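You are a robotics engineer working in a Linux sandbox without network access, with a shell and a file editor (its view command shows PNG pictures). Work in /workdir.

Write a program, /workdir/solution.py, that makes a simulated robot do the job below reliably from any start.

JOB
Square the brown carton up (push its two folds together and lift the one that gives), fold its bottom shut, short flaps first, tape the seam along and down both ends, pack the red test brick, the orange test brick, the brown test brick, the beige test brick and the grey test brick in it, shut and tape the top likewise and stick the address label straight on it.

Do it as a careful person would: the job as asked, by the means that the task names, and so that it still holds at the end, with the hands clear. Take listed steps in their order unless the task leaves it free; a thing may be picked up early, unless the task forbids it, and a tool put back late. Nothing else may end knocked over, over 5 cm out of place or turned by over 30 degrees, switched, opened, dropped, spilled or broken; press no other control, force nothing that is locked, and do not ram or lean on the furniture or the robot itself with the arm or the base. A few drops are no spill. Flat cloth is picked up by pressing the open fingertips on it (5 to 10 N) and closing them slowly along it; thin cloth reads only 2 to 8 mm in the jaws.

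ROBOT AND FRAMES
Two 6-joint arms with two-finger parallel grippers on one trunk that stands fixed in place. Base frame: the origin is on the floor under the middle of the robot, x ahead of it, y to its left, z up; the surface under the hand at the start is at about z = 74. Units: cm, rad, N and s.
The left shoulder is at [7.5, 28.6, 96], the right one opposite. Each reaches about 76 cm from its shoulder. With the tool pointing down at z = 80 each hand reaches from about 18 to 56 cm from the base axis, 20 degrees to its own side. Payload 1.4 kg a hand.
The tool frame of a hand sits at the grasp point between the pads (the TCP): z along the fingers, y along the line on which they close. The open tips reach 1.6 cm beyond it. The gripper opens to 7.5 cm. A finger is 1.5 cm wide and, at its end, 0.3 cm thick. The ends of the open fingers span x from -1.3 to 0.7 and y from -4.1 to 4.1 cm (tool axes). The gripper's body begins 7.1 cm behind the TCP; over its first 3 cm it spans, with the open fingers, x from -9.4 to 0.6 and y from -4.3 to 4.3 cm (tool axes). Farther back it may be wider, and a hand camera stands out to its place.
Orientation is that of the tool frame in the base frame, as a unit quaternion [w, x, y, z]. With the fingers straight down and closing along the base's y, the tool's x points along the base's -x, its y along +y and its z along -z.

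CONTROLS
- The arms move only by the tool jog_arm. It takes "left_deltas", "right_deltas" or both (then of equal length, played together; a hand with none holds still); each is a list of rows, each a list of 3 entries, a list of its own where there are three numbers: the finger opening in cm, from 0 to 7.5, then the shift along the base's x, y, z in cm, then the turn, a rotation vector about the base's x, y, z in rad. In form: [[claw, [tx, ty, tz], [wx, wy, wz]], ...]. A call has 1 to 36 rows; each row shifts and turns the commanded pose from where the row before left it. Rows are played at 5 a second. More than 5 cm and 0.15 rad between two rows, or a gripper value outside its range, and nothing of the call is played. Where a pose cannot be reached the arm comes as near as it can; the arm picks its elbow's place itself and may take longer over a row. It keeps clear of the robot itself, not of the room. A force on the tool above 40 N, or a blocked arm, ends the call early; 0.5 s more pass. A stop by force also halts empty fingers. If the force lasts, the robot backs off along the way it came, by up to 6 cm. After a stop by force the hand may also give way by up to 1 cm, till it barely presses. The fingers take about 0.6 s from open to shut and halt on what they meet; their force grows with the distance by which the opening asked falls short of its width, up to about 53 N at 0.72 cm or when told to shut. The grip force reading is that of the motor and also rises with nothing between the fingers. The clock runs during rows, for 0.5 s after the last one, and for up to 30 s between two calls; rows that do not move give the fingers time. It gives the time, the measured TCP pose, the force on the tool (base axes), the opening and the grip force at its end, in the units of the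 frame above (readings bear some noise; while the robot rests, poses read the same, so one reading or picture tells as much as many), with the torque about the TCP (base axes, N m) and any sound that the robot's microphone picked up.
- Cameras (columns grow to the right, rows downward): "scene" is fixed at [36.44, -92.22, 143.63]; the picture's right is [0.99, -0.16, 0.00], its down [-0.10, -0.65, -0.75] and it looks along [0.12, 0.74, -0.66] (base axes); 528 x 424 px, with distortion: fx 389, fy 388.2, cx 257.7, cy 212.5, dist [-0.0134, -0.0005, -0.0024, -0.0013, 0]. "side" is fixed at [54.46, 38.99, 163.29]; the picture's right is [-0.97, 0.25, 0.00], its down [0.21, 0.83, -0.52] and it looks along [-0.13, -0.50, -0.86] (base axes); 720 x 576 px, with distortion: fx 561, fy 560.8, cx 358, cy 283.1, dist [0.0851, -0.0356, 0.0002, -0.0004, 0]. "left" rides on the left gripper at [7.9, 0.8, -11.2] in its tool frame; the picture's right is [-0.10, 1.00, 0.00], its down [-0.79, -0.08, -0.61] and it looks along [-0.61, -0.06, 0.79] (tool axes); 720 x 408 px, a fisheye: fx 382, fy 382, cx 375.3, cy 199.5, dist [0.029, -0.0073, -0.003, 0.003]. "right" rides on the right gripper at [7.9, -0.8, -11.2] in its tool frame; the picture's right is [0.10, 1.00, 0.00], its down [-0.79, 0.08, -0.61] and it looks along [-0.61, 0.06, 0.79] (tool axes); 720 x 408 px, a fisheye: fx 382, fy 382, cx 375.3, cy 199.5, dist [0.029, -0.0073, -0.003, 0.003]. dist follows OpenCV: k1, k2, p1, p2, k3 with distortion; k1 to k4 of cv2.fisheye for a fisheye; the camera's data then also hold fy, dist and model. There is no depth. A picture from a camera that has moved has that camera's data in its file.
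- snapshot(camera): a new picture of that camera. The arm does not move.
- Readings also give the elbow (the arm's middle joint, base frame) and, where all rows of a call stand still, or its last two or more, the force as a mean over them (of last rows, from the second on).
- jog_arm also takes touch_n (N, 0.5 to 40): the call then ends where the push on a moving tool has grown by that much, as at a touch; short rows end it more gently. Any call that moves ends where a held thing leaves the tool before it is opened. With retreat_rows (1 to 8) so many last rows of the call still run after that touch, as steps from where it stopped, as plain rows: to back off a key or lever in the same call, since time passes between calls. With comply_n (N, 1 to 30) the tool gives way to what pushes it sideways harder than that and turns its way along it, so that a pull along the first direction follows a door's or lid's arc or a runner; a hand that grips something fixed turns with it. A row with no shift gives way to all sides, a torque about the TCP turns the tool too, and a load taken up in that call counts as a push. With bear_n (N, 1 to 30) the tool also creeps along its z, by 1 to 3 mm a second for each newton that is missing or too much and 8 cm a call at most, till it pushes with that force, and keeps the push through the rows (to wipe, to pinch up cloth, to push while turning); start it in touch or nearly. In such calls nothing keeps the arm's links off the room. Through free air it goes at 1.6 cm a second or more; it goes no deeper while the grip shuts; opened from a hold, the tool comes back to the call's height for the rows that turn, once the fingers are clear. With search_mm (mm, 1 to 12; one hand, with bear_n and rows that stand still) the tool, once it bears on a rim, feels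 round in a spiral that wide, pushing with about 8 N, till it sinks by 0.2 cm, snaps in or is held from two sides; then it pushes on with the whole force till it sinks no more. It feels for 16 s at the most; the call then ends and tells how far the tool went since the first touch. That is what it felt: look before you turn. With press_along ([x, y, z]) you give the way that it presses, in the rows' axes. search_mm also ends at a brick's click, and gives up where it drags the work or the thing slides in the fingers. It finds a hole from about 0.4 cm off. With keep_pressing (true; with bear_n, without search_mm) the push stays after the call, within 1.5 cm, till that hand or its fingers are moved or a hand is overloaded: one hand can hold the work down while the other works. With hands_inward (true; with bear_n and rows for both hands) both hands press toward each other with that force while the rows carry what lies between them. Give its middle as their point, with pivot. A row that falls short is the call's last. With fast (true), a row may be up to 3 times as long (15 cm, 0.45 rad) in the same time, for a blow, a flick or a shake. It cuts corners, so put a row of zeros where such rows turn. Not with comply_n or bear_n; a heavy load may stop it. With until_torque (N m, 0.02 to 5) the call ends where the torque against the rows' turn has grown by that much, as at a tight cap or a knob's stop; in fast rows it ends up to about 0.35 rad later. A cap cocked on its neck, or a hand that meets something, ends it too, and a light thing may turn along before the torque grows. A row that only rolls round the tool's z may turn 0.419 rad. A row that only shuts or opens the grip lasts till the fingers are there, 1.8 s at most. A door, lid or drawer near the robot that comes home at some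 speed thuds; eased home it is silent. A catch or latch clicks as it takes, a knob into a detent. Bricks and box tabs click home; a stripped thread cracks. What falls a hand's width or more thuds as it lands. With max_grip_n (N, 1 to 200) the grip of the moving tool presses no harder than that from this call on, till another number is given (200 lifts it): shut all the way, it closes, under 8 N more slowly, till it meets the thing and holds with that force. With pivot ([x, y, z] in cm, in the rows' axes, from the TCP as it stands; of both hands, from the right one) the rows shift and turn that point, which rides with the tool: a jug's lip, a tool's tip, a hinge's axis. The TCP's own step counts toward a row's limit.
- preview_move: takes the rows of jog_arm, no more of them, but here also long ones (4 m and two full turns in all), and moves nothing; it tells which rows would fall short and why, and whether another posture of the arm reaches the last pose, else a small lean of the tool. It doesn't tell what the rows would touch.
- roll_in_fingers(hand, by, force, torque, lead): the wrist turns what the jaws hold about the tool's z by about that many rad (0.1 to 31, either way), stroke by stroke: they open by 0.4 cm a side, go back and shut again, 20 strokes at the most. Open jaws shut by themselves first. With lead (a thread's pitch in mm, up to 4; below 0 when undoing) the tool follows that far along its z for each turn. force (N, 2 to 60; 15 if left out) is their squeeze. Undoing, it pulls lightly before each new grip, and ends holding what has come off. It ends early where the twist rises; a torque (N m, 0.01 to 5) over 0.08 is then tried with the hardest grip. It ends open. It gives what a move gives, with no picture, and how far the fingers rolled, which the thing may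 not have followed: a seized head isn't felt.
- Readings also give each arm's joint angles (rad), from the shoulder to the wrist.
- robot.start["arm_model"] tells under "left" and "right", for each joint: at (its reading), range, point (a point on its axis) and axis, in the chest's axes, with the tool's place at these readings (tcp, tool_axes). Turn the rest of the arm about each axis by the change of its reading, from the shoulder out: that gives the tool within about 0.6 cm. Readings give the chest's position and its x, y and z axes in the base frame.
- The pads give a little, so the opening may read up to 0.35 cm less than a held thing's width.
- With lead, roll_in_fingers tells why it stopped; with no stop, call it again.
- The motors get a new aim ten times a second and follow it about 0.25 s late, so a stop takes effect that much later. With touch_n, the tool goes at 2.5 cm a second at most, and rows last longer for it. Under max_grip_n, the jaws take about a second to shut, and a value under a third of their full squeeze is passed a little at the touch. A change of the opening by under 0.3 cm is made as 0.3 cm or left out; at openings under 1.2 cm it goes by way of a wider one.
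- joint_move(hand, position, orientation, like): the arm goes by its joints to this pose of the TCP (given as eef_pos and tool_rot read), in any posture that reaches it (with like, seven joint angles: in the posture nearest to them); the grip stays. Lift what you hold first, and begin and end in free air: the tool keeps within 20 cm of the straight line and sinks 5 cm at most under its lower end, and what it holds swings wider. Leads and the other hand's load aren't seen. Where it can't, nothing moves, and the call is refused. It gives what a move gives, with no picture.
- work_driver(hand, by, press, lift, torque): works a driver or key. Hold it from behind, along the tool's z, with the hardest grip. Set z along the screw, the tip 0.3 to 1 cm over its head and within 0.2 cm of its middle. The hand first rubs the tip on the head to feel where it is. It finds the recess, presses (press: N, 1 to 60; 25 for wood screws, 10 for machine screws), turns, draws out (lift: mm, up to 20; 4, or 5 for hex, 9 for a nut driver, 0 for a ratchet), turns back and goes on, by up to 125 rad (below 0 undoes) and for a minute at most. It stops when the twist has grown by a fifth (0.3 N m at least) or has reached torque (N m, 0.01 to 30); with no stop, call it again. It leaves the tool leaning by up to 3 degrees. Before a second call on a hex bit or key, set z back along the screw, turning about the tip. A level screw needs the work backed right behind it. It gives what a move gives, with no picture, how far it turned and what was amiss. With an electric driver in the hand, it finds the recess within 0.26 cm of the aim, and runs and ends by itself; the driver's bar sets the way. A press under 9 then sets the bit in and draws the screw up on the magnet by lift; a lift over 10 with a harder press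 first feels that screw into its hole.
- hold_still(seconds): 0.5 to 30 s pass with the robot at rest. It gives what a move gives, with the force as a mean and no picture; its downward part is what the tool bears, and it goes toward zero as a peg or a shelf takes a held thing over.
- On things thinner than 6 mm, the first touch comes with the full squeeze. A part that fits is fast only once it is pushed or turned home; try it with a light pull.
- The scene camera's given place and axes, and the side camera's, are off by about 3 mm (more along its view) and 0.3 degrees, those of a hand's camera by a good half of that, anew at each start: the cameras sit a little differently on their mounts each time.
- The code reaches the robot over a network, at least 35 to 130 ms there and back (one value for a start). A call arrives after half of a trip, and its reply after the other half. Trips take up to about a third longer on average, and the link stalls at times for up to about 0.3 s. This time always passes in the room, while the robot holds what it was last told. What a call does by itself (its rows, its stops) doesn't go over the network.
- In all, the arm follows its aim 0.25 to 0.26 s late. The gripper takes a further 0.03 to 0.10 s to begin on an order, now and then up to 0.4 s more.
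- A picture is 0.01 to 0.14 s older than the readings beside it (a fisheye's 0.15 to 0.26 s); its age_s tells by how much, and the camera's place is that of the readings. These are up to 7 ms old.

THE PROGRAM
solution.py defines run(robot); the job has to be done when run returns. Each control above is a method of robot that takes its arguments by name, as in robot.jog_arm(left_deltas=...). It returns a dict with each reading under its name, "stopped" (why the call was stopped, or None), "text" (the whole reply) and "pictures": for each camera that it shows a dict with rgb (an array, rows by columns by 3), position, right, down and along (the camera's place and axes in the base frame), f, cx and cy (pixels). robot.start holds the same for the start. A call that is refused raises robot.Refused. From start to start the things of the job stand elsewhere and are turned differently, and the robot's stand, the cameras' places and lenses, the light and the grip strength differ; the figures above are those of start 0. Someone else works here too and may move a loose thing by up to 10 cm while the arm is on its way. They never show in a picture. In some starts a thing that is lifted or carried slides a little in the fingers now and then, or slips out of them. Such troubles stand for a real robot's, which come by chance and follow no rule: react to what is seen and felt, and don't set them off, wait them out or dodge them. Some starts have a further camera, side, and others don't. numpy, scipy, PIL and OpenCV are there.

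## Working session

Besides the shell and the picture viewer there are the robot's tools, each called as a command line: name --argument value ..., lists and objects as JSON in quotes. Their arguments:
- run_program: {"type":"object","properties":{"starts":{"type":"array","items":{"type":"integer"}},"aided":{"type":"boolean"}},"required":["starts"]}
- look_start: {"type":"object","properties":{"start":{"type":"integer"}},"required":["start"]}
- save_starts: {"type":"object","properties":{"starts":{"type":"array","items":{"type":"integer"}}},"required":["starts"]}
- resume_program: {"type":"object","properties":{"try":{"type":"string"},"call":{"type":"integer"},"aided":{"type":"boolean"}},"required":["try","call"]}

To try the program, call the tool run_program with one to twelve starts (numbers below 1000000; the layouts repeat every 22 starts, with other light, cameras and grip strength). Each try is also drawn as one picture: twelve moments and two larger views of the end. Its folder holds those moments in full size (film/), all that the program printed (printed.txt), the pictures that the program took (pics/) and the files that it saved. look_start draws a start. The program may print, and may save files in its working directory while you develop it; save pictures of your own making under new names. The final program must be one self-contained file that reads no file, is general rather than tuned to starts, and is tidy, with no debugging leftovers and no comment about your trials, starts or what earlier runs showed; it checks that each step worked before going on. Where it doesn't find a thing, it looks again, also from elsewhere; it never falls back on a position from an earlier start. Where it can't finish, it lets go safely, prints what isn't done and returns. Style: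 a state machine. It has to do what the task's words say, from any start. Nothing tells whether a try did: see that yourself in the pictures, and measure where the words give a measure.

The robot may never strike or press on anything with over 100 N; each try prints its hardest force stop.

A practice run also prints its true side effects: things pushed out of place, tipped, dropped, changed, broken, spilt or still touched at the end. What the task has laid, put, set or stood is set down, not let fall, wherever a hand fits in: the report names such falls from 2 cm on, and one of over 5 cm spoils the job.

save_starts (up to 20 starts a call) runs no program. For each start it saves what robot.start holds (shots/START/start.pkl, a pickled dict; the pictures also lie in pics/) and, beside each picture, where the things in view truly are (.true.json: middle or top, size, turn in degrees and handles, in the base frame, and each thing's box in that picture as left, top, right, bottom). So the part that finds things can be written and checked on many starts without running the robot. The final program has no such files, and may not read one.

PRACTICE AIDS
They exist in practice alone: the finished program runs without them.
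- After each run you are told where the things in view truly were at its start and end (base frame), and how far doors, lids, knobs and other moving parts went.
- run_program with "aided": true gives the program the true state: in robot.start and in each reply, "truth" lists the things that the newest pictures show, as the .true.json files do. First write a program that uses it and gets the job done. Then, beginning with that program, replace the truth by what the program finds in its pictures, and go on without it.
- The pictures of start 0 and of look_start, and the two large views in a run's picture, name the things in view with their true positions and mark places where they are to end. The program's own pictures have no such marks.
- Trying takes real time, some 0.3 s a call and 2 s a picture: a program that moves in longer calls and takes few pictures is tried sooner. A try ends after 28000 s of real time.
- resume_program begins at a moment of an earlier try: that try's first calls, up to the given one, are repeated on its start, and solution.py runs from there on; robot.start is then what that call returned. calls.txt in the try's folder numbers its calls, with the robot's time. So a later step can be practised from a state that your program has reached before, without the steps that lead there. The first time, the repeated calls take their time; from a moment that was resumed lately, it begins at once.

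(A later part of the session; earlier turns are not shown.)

```bash
cd /workdir && ls src dev tmp | head -150 && cat tmp/full.py && cat dev/x && cat dev/final && wc -l src/*
```

```text
dev:
cam.py
coll.py
common.py
crop.py
dry.py
final
harness.py
ident.py
kin.py
l
layouts.py
lib.py
o
ol
sheet.py
st
vis.py
x

src:
a_base.py
b_rig.py
c_clear.py
c_shapes.py
d_eyes.py
e_job.py
f_gun.py
g_square.py
h_flaps.py
i_tape.py
j_pack.py
k_label.py
z_job.py

tmp:
a.py
b.py
b1.py
c1.py
c2.py
c3.py
c4.py
cal46.pkl
cal49.pkl
cal50.pkl
cal51.pkl
cal55.pkl
cal56.pkl
cal60.pkl
e_end.py
f1.py
f2.py
f3.py
final.py
full.py
guns.pkl
id.py
k.py
lay.py
long.py
o1
o1.txt
o2
o2.txt
old_job.py
ortho.png
p1.py
poses.py
q.py
s.png
s2.png
scene_a.png
scene_b.png
side_a.png
side_b.png
src_ctx12
src_ctx14
src_ctx15
src_ctx16
src_ctx17
src_ctx5
src_ctx6
src_ctx9
srch.py
t1.py
t10.py
t11.py
t12.py
t13.py
t14.py
t15.py
t16.py
t2.py
t20.py
t21.py
t22.py
t23.py
t3.py
t30.py
t31.py
t32.py
t33.py
t34.py
t35.py
t36.py
t37.py
t38.py
t39.py
t4.py
t40.py
t41.py
t42.py
t43.py
t44.py
t45.py
t46.py
t47.py
t48.py
t5.py
t50.py
t51.py
t52.py
t53.py
t54.py
t55.py
t56.py
t57.py
t58.py
t59.py
t6.py
t60.py
t7.py
t70.py
t71.py
t72.py
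t73.py
t74.py
t75.py
t76.py
t77.py
t78.py
t8.py
t80.py
t9.py
tcal46.pkl
tcal49.pkl
tcal50.pkl
tcal51.pkl
tcal55.pkl
def experiment(spy, rig):
    job = make_job(spy, rig); spy.stop.update(states=(), fails=6)
    state = job.work(); print('== END', state, '#%d' % spy.n)
    if state == 'done': job.leave()
    job.report(state)
#!/bin/bash
# usage: dev/x [try call]... < experiment source
cd /workdir; mkdir -p exps; n=$(ls exps | wc -l); cat > exps/e$n.py
R="["; while [ -n "$1" ]; do R="$R(\"$1\", $2), "; shift 2; done; R="$R]"
(cat src/a_base.py src/b_rig.py $(ls src/[c-z]_*.py) dev/harness.py $(ls dev/common.py 2>/dev/null) exps/e$n.py; echo; echo "RESUME = $R") > solution.py; python3 -m py_compile solution.py && echo built e$n
#!/usr/bin/env python3
"""Builds the final solution.py from src, without the development notes."""
import glob,re,sys
s=''.join(open(f).read() for f in sorted(glob.glob('/workdir/src/*.py')))
s=''.join(l for l in s.splitlines(True) if 'self.note(' not in l)
out=sys.argv[1] if len(sys.argv)>1 else '/workdir/solution.py'
open(out,'w').write(s); compile(s,out,'exec'); print('built',out,s.count('\n'),'lines')
   203 src/a_base.py
   165 src/b_rig.py
    65 src/c_clear.py
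   165 src/c_shapes.py
   337 src/d_eyes.py
   167 src/e_job.py
    79 src/f_gun.py
   218 src/g_square.py
   271 src/h_flaps.py
   195 src/i_tape.py
   240 src/j_pack.py
   130 src/k_label.py
   141 src/z_job.py
  2376 total
```

```bash
cd /workdir && cat dev/harness.py dev/common.py && grep -n "side" src/*.py | grep -i "'side'\|\"side\"" 
```

```text
# ---------------------------------------------------------------- dev harness
import pickle as _pk, os as _os, glob as _glob, time as _time, sys as _sys
np.set_printoptions(precision=2, suppress=True, linewidth=200)
_LOG = open('log.txt', 'w', buffering=1)
_print = print
def print(*a, **k): _print(*a, **k, file=_LOG)
_STD = ('time:', 'left_', 'right_', 'chest ', 'right joints', 'left joints', 'taken')


class Spy:
    def __init__(self, robot):
        self._r = robot; self.start = robot.start; self.Refused = robot.Refused; self.n = 0; self.truth = robot.start.get('truth'); self.verbose = True; self.hist = []; self.rig = None; self.extra = {}

    def __getattr__(self, name):
        f = getattr(self._r, name)

        def call(**kw):
            self.flush()
            r = f(**kw)
            self.n += 1
            if r.get('truth') is not None: self.truth = r['truth']
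            self.pending = self.n
            if name not in ('snapshot', 'preview_move'):
                notes = [l for l in r['text'].split('\n') if l.strip() and not l.startswith(_STD)]
                if self.verbose or notes or r['stopped']:
                    hs = [h for h in HANDS if h + '_deltas' in kw or kw.get('hand') == h] or HANDS
                    print('#%d t%.0f %s' % (self.n, r['time'], name[:3]), ' | '.join('%s p%s F%s w%.2f' % (h[0], np.round(r[h + '_eef_pos'], 1), np.round(r.get(h + '_mean force', r[h + '_wrist_force']), 0), r[h + '_grip_width']) for h in hs), ' // '.join(notes).replace('the force on the tool changed by as much as was asked','TOUCH').replace("; the commanded pose now lies on the row's line, as far along as the tool got",' (aim on line)')[:400])
            elif name == 'preview_move':
                print('#%d preview' % self.n, r['text'][:500])
            return r
        return call

    pending = None
    snap = staticmethod(lambda: None)

    def flush(self):
        if self.pending and self.rig is not None:
            n = self.pending; self.pending = None; self.snap()
            self.saved[n] = _pk.dumps(dict(aim={h: (self.rig.aim[h].p, self.rig.aim[h].R) for h in HANDS}, sent={h: (self.rig.sent[h].p, self.rig.sent[h].R) for h in HANDS}, drag=self.rig.drag, claw=self.rig.claw, extra=self.extra, last={k: v for k, v in self.rig.last.items() if k not in ('pictures', 'truth', 'arm_model')}))

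    def dump(self):
        self.flush()
        _pk.dump((self.model, self.saved), open('ckpt.pkl', 'wb'))


def boot(robot):
    spy = Spy(robot); spy.saved = {}
    global RESUME
    if isinstance(RESUME, list):
        def miss(r):
            last = _pk.loads(_pk.load(open('/workdir/runs/%s/ckpt.pkl' % r[0], 'rb'))[1][r[1]])['last']
            return sum(np.abs(np.array(last[k]) - robot.start[k]).sum() for k in ('left_eef_pos', 'right_eef_pos', 'time'))
        RESUME = min(RESUME, key=miss) if robot.start['time'] > 0 else None
    spy.which = RESUME
    if RESUME:
        spy.model, saved = _pk.load(open('/workdir/runs/%s/ckpt.pkl' % RESUME[0], 'rb'))
        spy.n = RESUME[1]; spy.saved = {k: v for k, v in saved.items() if k <= spy.n}
        st = _pk.loads(saved[spy.n]); spy.extra = st['extra']
        rig = Rig(spy); rig.aim = {h: Pose(*st['aim'][h]) for h in HANDS}; rig.claw = st['claw']; rig.sent = {h: Pose(*st.get('sent', st['aim'])[h]) for h in HANDS}; rig.drag = st.get('drag', rig.drag)
        if 'left_eef_pos' not in rig.last: rig.last = st['last']
    else:
        spy.model = {k: robot.start[k] for k in ('arm_model', 'chest position')}
        rig = Rig(spy)
    spy.rig = rig
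    return spy, rig


def T(spy, name):
    th = spy.truth['things'] if isinstance(spy.truth, dict) else spy.truth
    return [t for t in th if t['name'] == name]


def report(spy, tag='', cams=()):
    seen = {}
    for c in cams:
        spy.snapshot(camera=c)
        for t in (spy.truth['things'] if isinstance(spy.truth, dict) else spy.truth or []): seen[t['name']] = t
    if not cams:
        for t in (spy.truth['things'] if isinstance(spy.truth, dict) else spy.truth or []): seen[t['name']] = t
    out = []
    for n, t in sorted(seen.items()):
        if 'now' in t and abs(t['now']) > 2.5 and n.split()[2:] not in (['back', 'wall'], ['right', 'wall']): out.append('%s %.0f' % (''.join(w[0] if w != 'back' else 'k' for w in n.split()[2:]), t['now']))
    for n in ('brown carton', 'red tape gun'):
        if n in seen: t = seen[n]; out.append('%s %s yaw %s tilt %s' % (n[-6:], t['centre'], t.get('yaw'), t.get('tilt')))
    print('   TRUE', tag, '; '.join(out))
    return seen


def run(robot):
    spy, rig = boot(robot)
    try:
        experiment(spy, rig)
    except Exception:
        import traceback; print('CRASH', '\n'.join(l[:200] for l in traceback.format_exc().split('\n') if not l.strip().startswith(('~', '^'))))
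    finally:
        spy.dump()


_T0 = _time.time()


def go(spy, rig, state='survey', until=(), fails=4):
    job = make_job(spy, rig); spy.stop.update(states=until, fails=fails); print('== END', job.work(state), '#%d' % spy.n); return job


def freeze(o):
    if isinstance(o, Pose): return ('@pose', o.p.copy(), o.R.copy())
    if isinstance(o, Thing): return ('@thing', freeze({k: (v.copy() if isinstance(v, np.ndarray) else v) for k, v in o.__dict__.items()}))
    if isinstance(o, partial): return ('@partial', freeze(o.func), freeze(list(o.args)), dict(o.keywords))
    if callable(o): return ('@f', o.__name__)
    if isinstance(o, Counter): return Counter(o)
    if isinstance(o, dict): return {k: freeze(v) for k, v in o.items()}
    if isinstance(o, list): return [freeze(v) for v in o]
    if isinstance(o, tuple): return ('@tuple', [freeze(v) for v in o])
    if isinstance(o, Prism): return ('@prism', dict(o.__dict__))
    if isinstance(o, Block): return ('@block', freeze(o.pose), o.half * 2)
    return o


def thaw(o):
    if isinstance(o, tuple) and o and isinstance(o[0], str):
        if o[0] == '@pose': return Pose(o[1], o[2])
        if o[0] == '@thing': t = Thing.__new__(Thing); t.__dict__.update(thaw(o[1])); return t
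        if o[0] == '@partial': return partial(thaw(o[1]), *thaw(o[2]), **(o[3] if len(o) > 3 else {}))
        if o[0] == '@tuple': return tuple(thaw(v) for v in o[1])
        if o[0] == '@block': return Block(thaw(o[1]), o[2])
        if o[0] == '@prism': p = Prism.__new__(Prism); p.__dict__.update(o[1]); return p
        if o[0] == '@f': return globals()[o[1]]
    if isinstance(o, Counter): return o
    if isinstance(o, dict): return {k: thaw(v) for k, v in o.items()}
    if isinstance(o, list): return [thaw(v) for v in o]
    return o


def make_job(spy, rig):
    spy.verbose = False
    if not hasattr(rig, 'heard'): rig.heard = Counter()
    job = Job.__new__(Job); job.robot, job.rig = spy, rig; job.eyes = eyes = Eyes.__new__(Eyes); eyes.robot, eyes.rig = spy, rig
    if 'job' in spy.extra:
        job.__dict__.update(packed={}, holding=False, seams=0); job.__dict__.update(thaw(spy.extra['job'])); job.__dict__.setdefault('work_place', job.label and job.find_work_place()); eyes.fixed, eyes.errors, eyes.tints = spy.extra['eyes']
        for h in HANDS: ARMS[h].calibrate(spy.extra['arms'][h])
    else:
        Job.__init__(job, spy); job.rig = job.eyes.rig = rig; eyes = job.eyes; eyes.fixed = ['scene']; eyes.errors.pop('side', None); spy.extra['arms'] = {h: np.zeros(9) for h in HANDS}
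    cal = rig.calibrate
    def calibrate(h, e): spy.extra['arms'][h] = np.array(e); cal(h, e); print('   cal', h, np.round(e, 1))
    rig.calibrate = calibrate
    def snap(): spy.extra['job'] = freeze({k: v for k, v in job.__dict__.items() if k not in ('robot', 'rig', 'eyes', 'note', 'look')}); spy.extra['eyes'] = (eyes.fixed, eyes.errors, eyes.tints)
    spy.snap = snap
    job_stop = spy.stop = {'states': (), 'fails': 4}
    def note(tag, cams=(), quiet=False, plain=False, state=None, roller=False):
        if state: return state in spy.stop['states'] or sum(job.failures.values()) - spy.fails0 >= spy.stop['fails']
        if plain: return print(tag, 'from #%d' % spy.n, 'real %.0f cpu %.0f' % (_time.time() - _T0, _time.process_time()))
        if roller: return true_roller(spy, job, tag, cams)
        if not quiet: report(spy, '#%d %s' % (spy.n, tag), cams)
    job.note = note; spy.fails0 = sum(job.failures.values())
    develop = eyes.develop
    def dev(name, pic):
        shot = develop(name, pic); shot.n = spy.n; return shot
    eyes.develop = dev
    refind = eyes.refind
    def ref(thing, shots, *a, **k):
        b = thing.numbers.copy(); ok = refind(thing, shots, *a, **k)
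        print('   look', [(s.n, s.name) for s in shots], getattr(thing.shape, 'args', None) or thing.shape.__name__, ok, '%d/%d' % (thing.matched, thing.seen), thing.numbers.round(1), 'moved', (thing.numbers - b).round(1)[:3]); return ok
    eyes.refind = ref
    return job


def steps(spy, job, *names):
    for n in names:
        for job.tries in range(3):
            print('== %s from #%d t%.0f' % (n, spy.n, job.rig.last['time']))
            try:
                getattr(job, n)(); break
            except Setback as e:
                print('   SETBACK', e, e.state)
                if e.state or job.tries == 2: return False
    print('== done #%d' % spy.n); return True


def show(spy, name):
    for t in T(spy, name): print('   ', {k: v for k, v in t.items() if k not in ('box',)})


def true_box(spy, job):
    t = T(spy, 'brown carton')
    if not t: return job.box
    t = t[0]; out = unit(vec(*(job.box.p[:2] - t['centre'][:2]), 0)); yaw = t['yaw'] + 90
    if turn(Z, yaw)[:, 0] @ out < 0: yaw += 180
    own = yaw + wrap(yaw_of(job.box) - yaw + 90, 180) * 0 + (0 if abs(wrap(yaw - yaw_of(job.box))) < 90 else 180)
    return level(vec(*t['centre'][:2], job.box.p[2]) + 8.675 * turn(Z, yaw)[:, 0], own)


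def true_roller(spy, job, tag, cams):
    F = job.box.R.T @ job.rig.force('right'); n = spy.n
    for c in cams: spy.snapshot(camera=c)
    G = job.rig.pose('right') * job.gun_grip.inv(); g = T(spy, 'red tape gun'); txt = ''
    box = true_box(spy, job); d = job.box.inv() * box
    if g and 'handles' in g[0]:
        c, h = vec(*g[0]['centre']), vec(*g[0]['handles'][0]); a, b = unit(G.R @ (vec(-13.97, 4.87, 0) - vec(-23.4, 3.3, 0))), unit(c - h)
        R = from_rotvec(np.cross(a, b)) @ G.R; t = box.inv() * Pose(c - R @ vec(-13.97, 4.87, 0), R)
        txt = 'true %s h %.0f axis %s' % (t.p.round(1), math.degrees(math.atan2(-t.R[2, 0], -t.R[1, 0])), t.R[1:, 2].round(2))
    print('   #%d' % n, tag, txt, 'F', F.round(), 'box', d.p[:2].round(1), '%.0f' % yaw_of(d), 'left', box.inv()(job.rig.pose('left')(TIP)).round(1))
```

```bash
cd /workdir && cat src/z_job.py src/e_job.py
```

```text
class Job(Labelling):
    """The state machine. A state that works out leads to the one that it returns, or else to the next in NEXT."""

    NEXT = {"survey": "clear_gun", "clear_gun": "slide_carton", "slide_carton": "open_carton", "open_carton": "square",
            "square": "stand_up", "stand_up": "stage_gun", "stage_gun": "crease_flaps", "crease_flaps": "short_flaps",
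            "short_flaps": "long_flaps", "long_flaps": "shut_flaps", "shut_flaps": "tape", "tape": "stow_gun",
            "stow_gun": "check_tape", "lay_over": "stand_upright", "stand_upright": "pack", "set_brick": "pack",
            "put_brick": "pack", "fetch_label": "stick_label", "stick_label": "rub_label", "rub_label": "return_gun",
            "return_gun": "done"}
    MOST_FAILURES = 7

    def back_off(self):
        """Takes the load off the hands and draws empty ones back from whatever they are at."""
        rig = self.rig
        for hand in HANDS:
            pose = rig.pose(hand)
            if self.loads[hand] or (self.holding and hand == "left"):
                continue
            if rig.aim[hand].gap(pose)[0] > 1.5 or clearance(self.balls(hand, pose), self.surroundings()) < 2:
                rig.move(**{hand: pose}, speed=2, claws={hand: max(rig.claw[hand], 2.5)})
                rig.move(**{hand: (pose * Pose(-4 * Z)).shifted(3 * Z)}, speed=1.5)

    def look_round(self, **views):
        """Pictures from all cameras, with the hands named a little farther from their poses at each new attempt."""
        for hand, pose in views.items():
            self.travel(hand, pose.shifted(vec(-2, 0, 1.5) * (self.tries % 4)), None if self.loads[hand] else OPEN)
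        self.rig.wait(0.5)
        return self.eyes.shoot(*self.eyes.errors)

    def seek_gun(self):
        """Looks for the gun all over its side of the table, then goes back to the step that needed it."""
        found = self.find_gun(self.look_round(right=VIEWS[0][1].shifted(vec(3, -4, 2))), 180)
        if not found:
            raise Setback("the tape gun was not found")
        self.gun = found
        return self.broken_off

    def seek_bricks(self):
        """Looks for the bricks that are not yet packed on the table, and for those that are not there in the carton."""
        shots = self.look_round(left=VIEWS[self.tries % 2][0], right=Pose((40, -22, 104), plumb(25, 10)))
        shots += self.look_round(left=VIEWS[2][0], right=VIEW_CARTON["right"])
        self.eyes.refind(self.carton, shots, 60)
        self.bricks = {}
        self.find_bricks(shots, STANCES)
        for colour in set(BRICK_COLOURS) - {*self.bricks, *self.packed}:
            fallen = Thing(partial(brick_shape, colour), (*self.carton.numbers[:2], 0))
            if not self.eyes.best([fallen], shots, 9, 90, 1.0, self.carton.parts()).sure(20, 0.4):
                raise Setback(f"the {colour} brick was not found")
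            self.packed[colour] = self.packing_grips()[0][-1]
        return "pack"

    def seek_label(self):
        """Looks for the label on its feeder, and else on the carton."""
        shots = self.look_round(left=VIEW_CARTON["left"].shifted(12 * Y), right=VIEW_CARTON["right"])
        found = self.find_label(shots)
        if found:
            self.label = found
            return "fetch_label"
        if self.eyes.best([Thing(stuck_label, self.carton.numbers[:3] + (0, 0, 90))], shots, 10, 30).sure(40):
            return "return_gun"
        raise Setback("the label was not found")

    def seek_carton(self):
        """Finds where the carton is and which way up, and picks the step that goes on from there."""
        was, here = self.broken_off, self.carton.numbers[:3]
        self.holding = False
        self.back_off()
        self.stow_gun()
        shots = self.look_round(**VIEW_CARTON)
        if was in ("slide_carton", "open_carton", "square", "stand_up"):
            guesses = {state: Thing(tube_shape, (*here, angle), (20,), hinges=[3])
                       for state, angle in (("slide_carton", 2), ("square", 40), ("stand_up", 85))}
            guesses.update({"stage_gun": standing(False, here, SPREAD)} if was == "stand_up" else {})
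        elif was in ("lay_over", "stand_upright"):
            guesses = {"lay_over": standing(False, here, SHUT), "stand_upright": Thing(lying_shape, (*here, 90), (1,)),
                       "pack": standing(True, here, SPREAD)}
        else:
            guesses = {was: standing(self.upright, here, self.carton.numbers[4:])}
        found = [state for state, thing in guesses.items() if self.eyes.refind(thing, shots, 100, wide=15)]
        if not found:
            raise Setback("the carton was not found")
        state = max(found, key=lambda state: guesses[state].matched ** 2 / guesses[state].seen)
        self.carton, self.upright = guesses[state], self.upright or state == "pack"
        if self.carton.shape is tube_shape:
            angle = self.carton.numbers[3]
            return "slide_carton" if angle < 8 else "square" if angle < 74 else "stand_up"
        return state

    def work(self, state="survey"):
        """Runs the states till the job is done or one of them has failed too often. Gives the last state."""
        while state != "done":
            step = state, self.seams, len(self.packed)
            self.tries = self.failures[step]
            if self.tries == self.MOST_FAILURES:
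                break
            self.visits[state] += 1
            self.note("== %s t%.0f" % (state, self.rig.last["time"]), plain=True)
            try:
                state = getattr(self, state)() or self.NEXT[state]
            except Setback as setback:
                print(f"{state}: {setback}")
                self.failures[step] += 1
                if not state.startswith(("seek", "shift")):
                    self.broken_off = state
                state = setback.state or state
                with suppress(Setback):
                    self.back_off()
            if self.note("next", state=state): return state
        return state

    def leave(self):
        """Sets down what the hands still hold and takes them clear of everything."""
        self.holding = False
        with suppress(Setback):
            self.back_off()
        with suppress(Setback):
            self.stow_gun()
        for hand in HANDS:
            with suppress(Setback):
                if self.loads[hand] and self.rig.width(hand) > 2.8:
                    self.errand = self.errand[0], hand, self.bricks[self.errand[0]].numbers
                    self.set_brick()
                self.travel(hand, REST[hand], None if self.loads[hand] else OPEN)

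    def report(self, state):
        steps = {"squaring the carton up": self.visits["stage_gun"], "shutting and taping the bottom": self.seams > 0,
                 **{f"packing the {colour} brick": colour in self.packed for colour in BRICK_COLOURS},
                 "shutting and taping the top": self.seams > 1, "sticking the label on": self.visits["return_gun"],
                 "putting the tape gun back": state == "done" or self.gun_home is None}
        left = [step for step, done in steps.items() if not done]
        print(f"Gave up at {state}. Not done: {', '.join(left)}." if left else "The carton is packed, taped and labelled.")


def run(robot):
    job = Job(robot)
    state = job.work()
    if state != "survey":
        job.leave()
    job.report(state)


def other(hand):
    return HANDS[hand == "left"]


def body_points(parts):
    """Spheres of no size along the edges of a thing's parts."""
    points = np.vstack([pose(prism.points[::2]) for pose, prism in parts])
    return np.c_[points, np.zeros(len(points))]


VIEWS = (  # poses of the left and the right hand from which their cameras cover the table
    (Pose((33, 24, 100), heading(-5, 72)), Pose((33, -52, 100), heading(-15, 75))),
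    (Pose((42, 28, 98), frame((0.2, -0.2, -1), Y)), Pose((44, -28, 98), frame((0.25, 0, -1), Y))),
    (Pose((42, 6, 98), frame((0.3, 0, -1), (-0.5, -1, 0))), Pose((38, -44, 97), heading(55, 62))),
    (Pose((40, 10, 97), heading(-72, 52)), Pose((28, -36, 97), heading(10, 52))),
)


REST = {"left": Pose((34, 20, 108), heading(-40, 40)), "right": Pose((28, -52, 108), heading(10, 40))}
ROOM = [Block(Pose((55, -20, TABLE - 5)), (66, 200, 10)), Block(Pose((83, 0, 90)), (20, 80, 40))]  # the table, the instruction card


class Bench:
    """What is known about the things on the table, and the ways of finding them."""

    def __init__(self, robot):
        self.robot, self.rig = robot, Rig(robot)
        self.eyes = Eyes(robot, self.rig)
        self.carton = self.gun = self.label = self.gun_grip = self.gun_home = self.work_place = None
        self.label_grip = self.label_along = self.brick_grip = self.errand = None
        self.bricks, self.packed = {}, {}  # the bricks on the table, and the rows of those in the carton
        self.upright = self.holding = False  # whether the carton's top is up, and whether the left hand holds its flaps shut
        self.seams = 0
        self.visits, self.failures, self.tries, self.broken_off = Counter(), Counter(), 0, None
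        self.loads = {hand: [] for hand in HANDS}  # the parts of what each hand holds, in its own frame

    def find_bricks(self, shots, stances=("flat",)):
        for colour in BRICK_COLOURS:
            if colour in self.bricks or colour in self.packed:
                continue
            spots, fits = self.eyes.spots(colour, shots, (22, 78, -25, 52), TABLE + 2.5, 4, 3), []
            for stance in stances:
                guesses = [Thing(partial(brick_shape, colour, stance=stance), (*spot, 0)) for spot in spots]
                found = self.eyes.best(guesses, shots, 3, 90, 0.75, self.carton.parts())
                if found and found.sure(20 * math.sqrt(len(shots))):
                    fits.append(found)
                    if found.sure(0, 0.88):
                        break
            if fits:
                self.bricks[colour] = max(fits, key=lambda fit: fit.matched ** 2 / fit.seen)

    def find_gun(self, shots, spin=60):
        spots = self.eyes.spots("plastic", shots, (28, 85, -92, -20), TABLE + 5.5, 5, 3)
        found = self.eyes.best([Thing(gun_shape, (*spot, 15)) for spot in spots], shots, 2.25, spin, 0.75, self.carton.parts())
        return found if found and found.sure(40) else None

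    def find_label(self, shots):
        spots = self.eyes.spots("white", shots, (46, 76, -15, 35), TABLE + LABEL_HEIGHT, 6, 4)
        found = self.eyes.best([Thing(label_shape, (*spot, 0)) for spot in spots], shots, 3, 50, 0.75)
        return found if found and found.sure(60, 0.7) else None

    def survey(self):
        """Looks at the table from several sides, finds everything and calibrates the arms on it."""
        rig, eyes = self.rig, self.eyes
        shots = [eyes.develop(name, picture) for name, picture in rig.last.get("pictures", {}).items() if name in eyes.errors]
        self.bricks = {}
        for left, right in VIEWS:
            lower = -2.0 * self.tries * Z
            rig.glide(left=left.shifted(lower), right=right.shifted(lower))
            rig.wait(0.5)
            shots += eyes.shoot("scene", *HANDS)
        fixed = [shot for shot in shots if shot.name not in HANDS]
        self.carton = eyes.best([Thing(flat_shape, (45, -17, 10))], fixed[-2:], 21, 32, 1.5)
        if not self.carton.sure(60):
            raise Setback("the carton was not found")
        self.find_bricks(fixed[:4])
        self.gun = self.find_gun(fixed[-2:])
        if not eyes.calibrate([t for t in (self.carton, self.gun, *self.bricks.values()) if t], shots):
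            raise Setback("the hands' cameras could not be matched with the table")
        self.bricks = {colour: thing for colour, thing in self.bricks.items() if thing.sure(150, 0.65)}
        self.find_bricks(shots)
        self.gun = self.gun if self.gun and self.gun.sure(150) else self.find_gun(shots)
        self.label = self.find_label(shots)
        if not self.gun or not self.label or len(self.bricks) < len(BRICK_COLOURS):
            raise Setback("not everything was found")

    def obstacles(self, *but):
        """Blocks for the bricks on the table, the label feeder and the label that sticks out of it."""
        feeder = on_table(self.label.numbers, FEEDER[2] / 2)
        bricks = blocks_of(thing.parts()[0] for colour, thing in self.bricks.items() if colour not in but)
        return [*bricks, Block(feeder * Pose(2.6 * X), FEEDER), Block(feeder, (11.4, 7.6, LABEL_HEIGHT))]

    def surroundings(self):
        """Blocks for all that a hand has to keep clear of."""
        gun = [] if self.gun_grip else blocks_of(self.gun.parts()[:2] + self.gun.parts()[3:])
        carried = {prism.colour for parts in self.loads.values() for _, prism in parts}
        return ROOM + self.obstacles(*carried) + gun + blocks_of(self.carton.parts())

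    def balls(self, hand, pose, claw=None):
        """Spheres that fill an arm and what it holds."""
        balls = arm_balls(hand, pose, self.rig.claw[hand] if claw is None else claw)
        if self.loads[hand]:
            balls = np.vstack([balls, body_points([(pose * place, prism) for place, prism in self.loads[hand]])])
        return balls

    def route(self, hand, goal, claw):
        """The plainest way to a pose that keeps a hand clear of the things and of the other arm."""
        rig, blocks, start = self.rig, self.surroundings(), self.rig.aim[hand]
        others = self.balls(other(hand), rig.aim[other(hand)])

        @lru_cache(maxsize=None)
        def room(a, b):
            poses = ARMS[hand].swing(a, b)
            sweep = [self.balls(hand, pose, claw) for pose in poses]
            return min(clearance(np.vstack(sweep), blocks), min(apart(balls, others) for balls in sweep[::-2]) - 2, 0.8 * ease(hand, *poses[::-2]) + 1)

        leaving, arriving = ([[], *([end.shifted(rise * Z)] for rise in (6, 13, 20)), [(end * Pose(-7 * Z)).shifted(4 * Z)]] for end in (start, goal))
        routes = [a + via + b + [goal] for via in ([], [REST[hand]]) for a in leaving for b in arriving]
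        enough, best = min(3.2 if self.loads[hand] else 2.5, room(goal, goal) - 0.2), (-np.inf, None)
        for route in sorted(routes, key=len):
            gap = min(room(a, b) for a, b in zip([start] + route, route))
            if gap > best[0] + 0.2:
                best = (gap, route)
            if gap >= enough:
                break
        self.note("travel %s %.1f via %d" % (hand, best[0], len(best[1]) - 1), quiet=best[0] >= 1.5)
        if best[0] < min(0, room(start, start), room(goal, goal)) - 2 - self.tries:
            raise Setback(f"the {hand} arm has no clear way", "seek_carton" if self.visits["slide_carton"] else None)
        return best[1]

    def travel(self, hand, goal, claw=None):
        """Takes a hand to a pose; where the arm falls short on the way, it goes on from there by a new route."""
        rig = self.rig
        claw = rig.claw[hand] if claw is None else claw
        for _ in range(3):
            if rig.glide(claws={hand: claw}, **{hand: self.route(hand, goal, claw)}):
                return
            if not rig.last["stopped"]:
                rig.catch_up(hand, rig.pose(hand))
            if rig.aim[hand].gap(ARMS[hand].nearest(goal))[0] < 2:
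                return
            if rig.last["stopped"]:
                break
        raise Setback(f"the {hand} arm did not get through")

    def look(self, thing, *cameras, count=40, **options):
        """Fits a thing to new pictures from the cameras named, and if they don't show it, from all cameras."""
        shots = self.eyes.shoot(*cameras)
        if self.eyes.refind(thing, shots, count, **options):
            return True
        shots += self.eyes.shoot(*(name for name in self.eyes.errors if name not in cameras))
        return self.eyes.refind(thing, shots, count, **options)

    def approach(self, hand, thing, hover, claw, cameras=None, **options):
        """Takes a hand to its pose by a thing, hover(), and follows the thing if it is seen to lie elsewhere."""
        for _ in range(4):
            pose = hover()
            self.travel(hand, pose, claw)
            self.rig.settle(**{hand: pose})
            if not self.look(thing, *(cameras or [hand]), **options):
                return False
            distance, angle = pose.gap(hover())
            if distance < 1.5 and angle < 8:
                return True
        return False
```

```bash
cd /workdir && grep -n "fixed\|errors" src/*.py
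```

```text
src/d_eyes.py:166:    RIDING = np.r_[0.15, 0.15, 0.2, 0.15, 0.15, 0.15, 0.6, 0.6, 0.6, 4, 2.5, 2.5, 0.6, 0.6, 0.6]  # then the arm's own errors
src/d_eyes.py:171:        self.fixed = [name for name in robot.start["pictures"] if name not in HANDS]
src/d_eyes.py:172:        self.errors = {name: np.zeros(15 if name in HANDS else 6) for name in (*self.fixed, *HANDS)}
src/d_eyes.py:180:        shot.pose = shot.place(self.errors[name], shot.wobble)
src/d_eyes.py:220:        blocks += [(self.errors[name], 0, self.RIDING if name in HANDS else self.FIXED) for name in calibrate]
src/d_eyes.py:227:                error = self.errors[shot.name]
src/d_eyes.py:269:            shot.pose = shot.place(self.errors[shot.name], shot.wobble)
src/d_eyes.py:311:        start, best = shot.place(self.errors[shot.name], np.zeros(6)), (-np.inf,)
src/d_eyes.py:323:        """Works out the errors of the cameras and arms from pictures of things that the fixed cameras have found."""
src/d_eyes.py:329:        self.fit(things, good, (0.5, 0.5), calibrate=tuple(self.errors))
src/d_eyes.py:332:        self.fit(things, shots, (1.0, 0.6, 0.4, 0.3), calibrate=tuple(self.errors))
src/d_eyes.py:334:            self.rig.calibrate(hand, self.errors[hand][6:])
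src/e_job.py:67:        shots = [eyes.develop(name, picture) for name, picture in rig.last.get("pictures", {}).items() if name in eyes.errors]
src/e_job.py:74:        fixed = [shot for shot in shots if shot.name not in HANDS]
src/e_job.py:75:        self.carton = eyes.best([Thing(flat_shape, (45, -17, 10))], fixed[-2:], 21, 32, 1.5)
src/e_job.py:78:        self.find_bricks(fixed[:4])
src/e_job.py:79:        self.gun = self.find_gun(fixed[-2:])
src/e_job.py:153:        shots += self.eyes.shoot(*(name for name in self.eyes.errors if name not in cameras))
src/g_square.py:214:        shots = self.eyes.shoot(*self.eyes.errors)
src/k_label.py:77:        shape, shots, fits = partial(held_label, self.rig.pose("left"), self.label_grip), self.eyes.shoot(*self.eyes.fixed, "right"), []
src/z_job.py:30:        return self.eyes.shoot(*self.eyes.errors)
```

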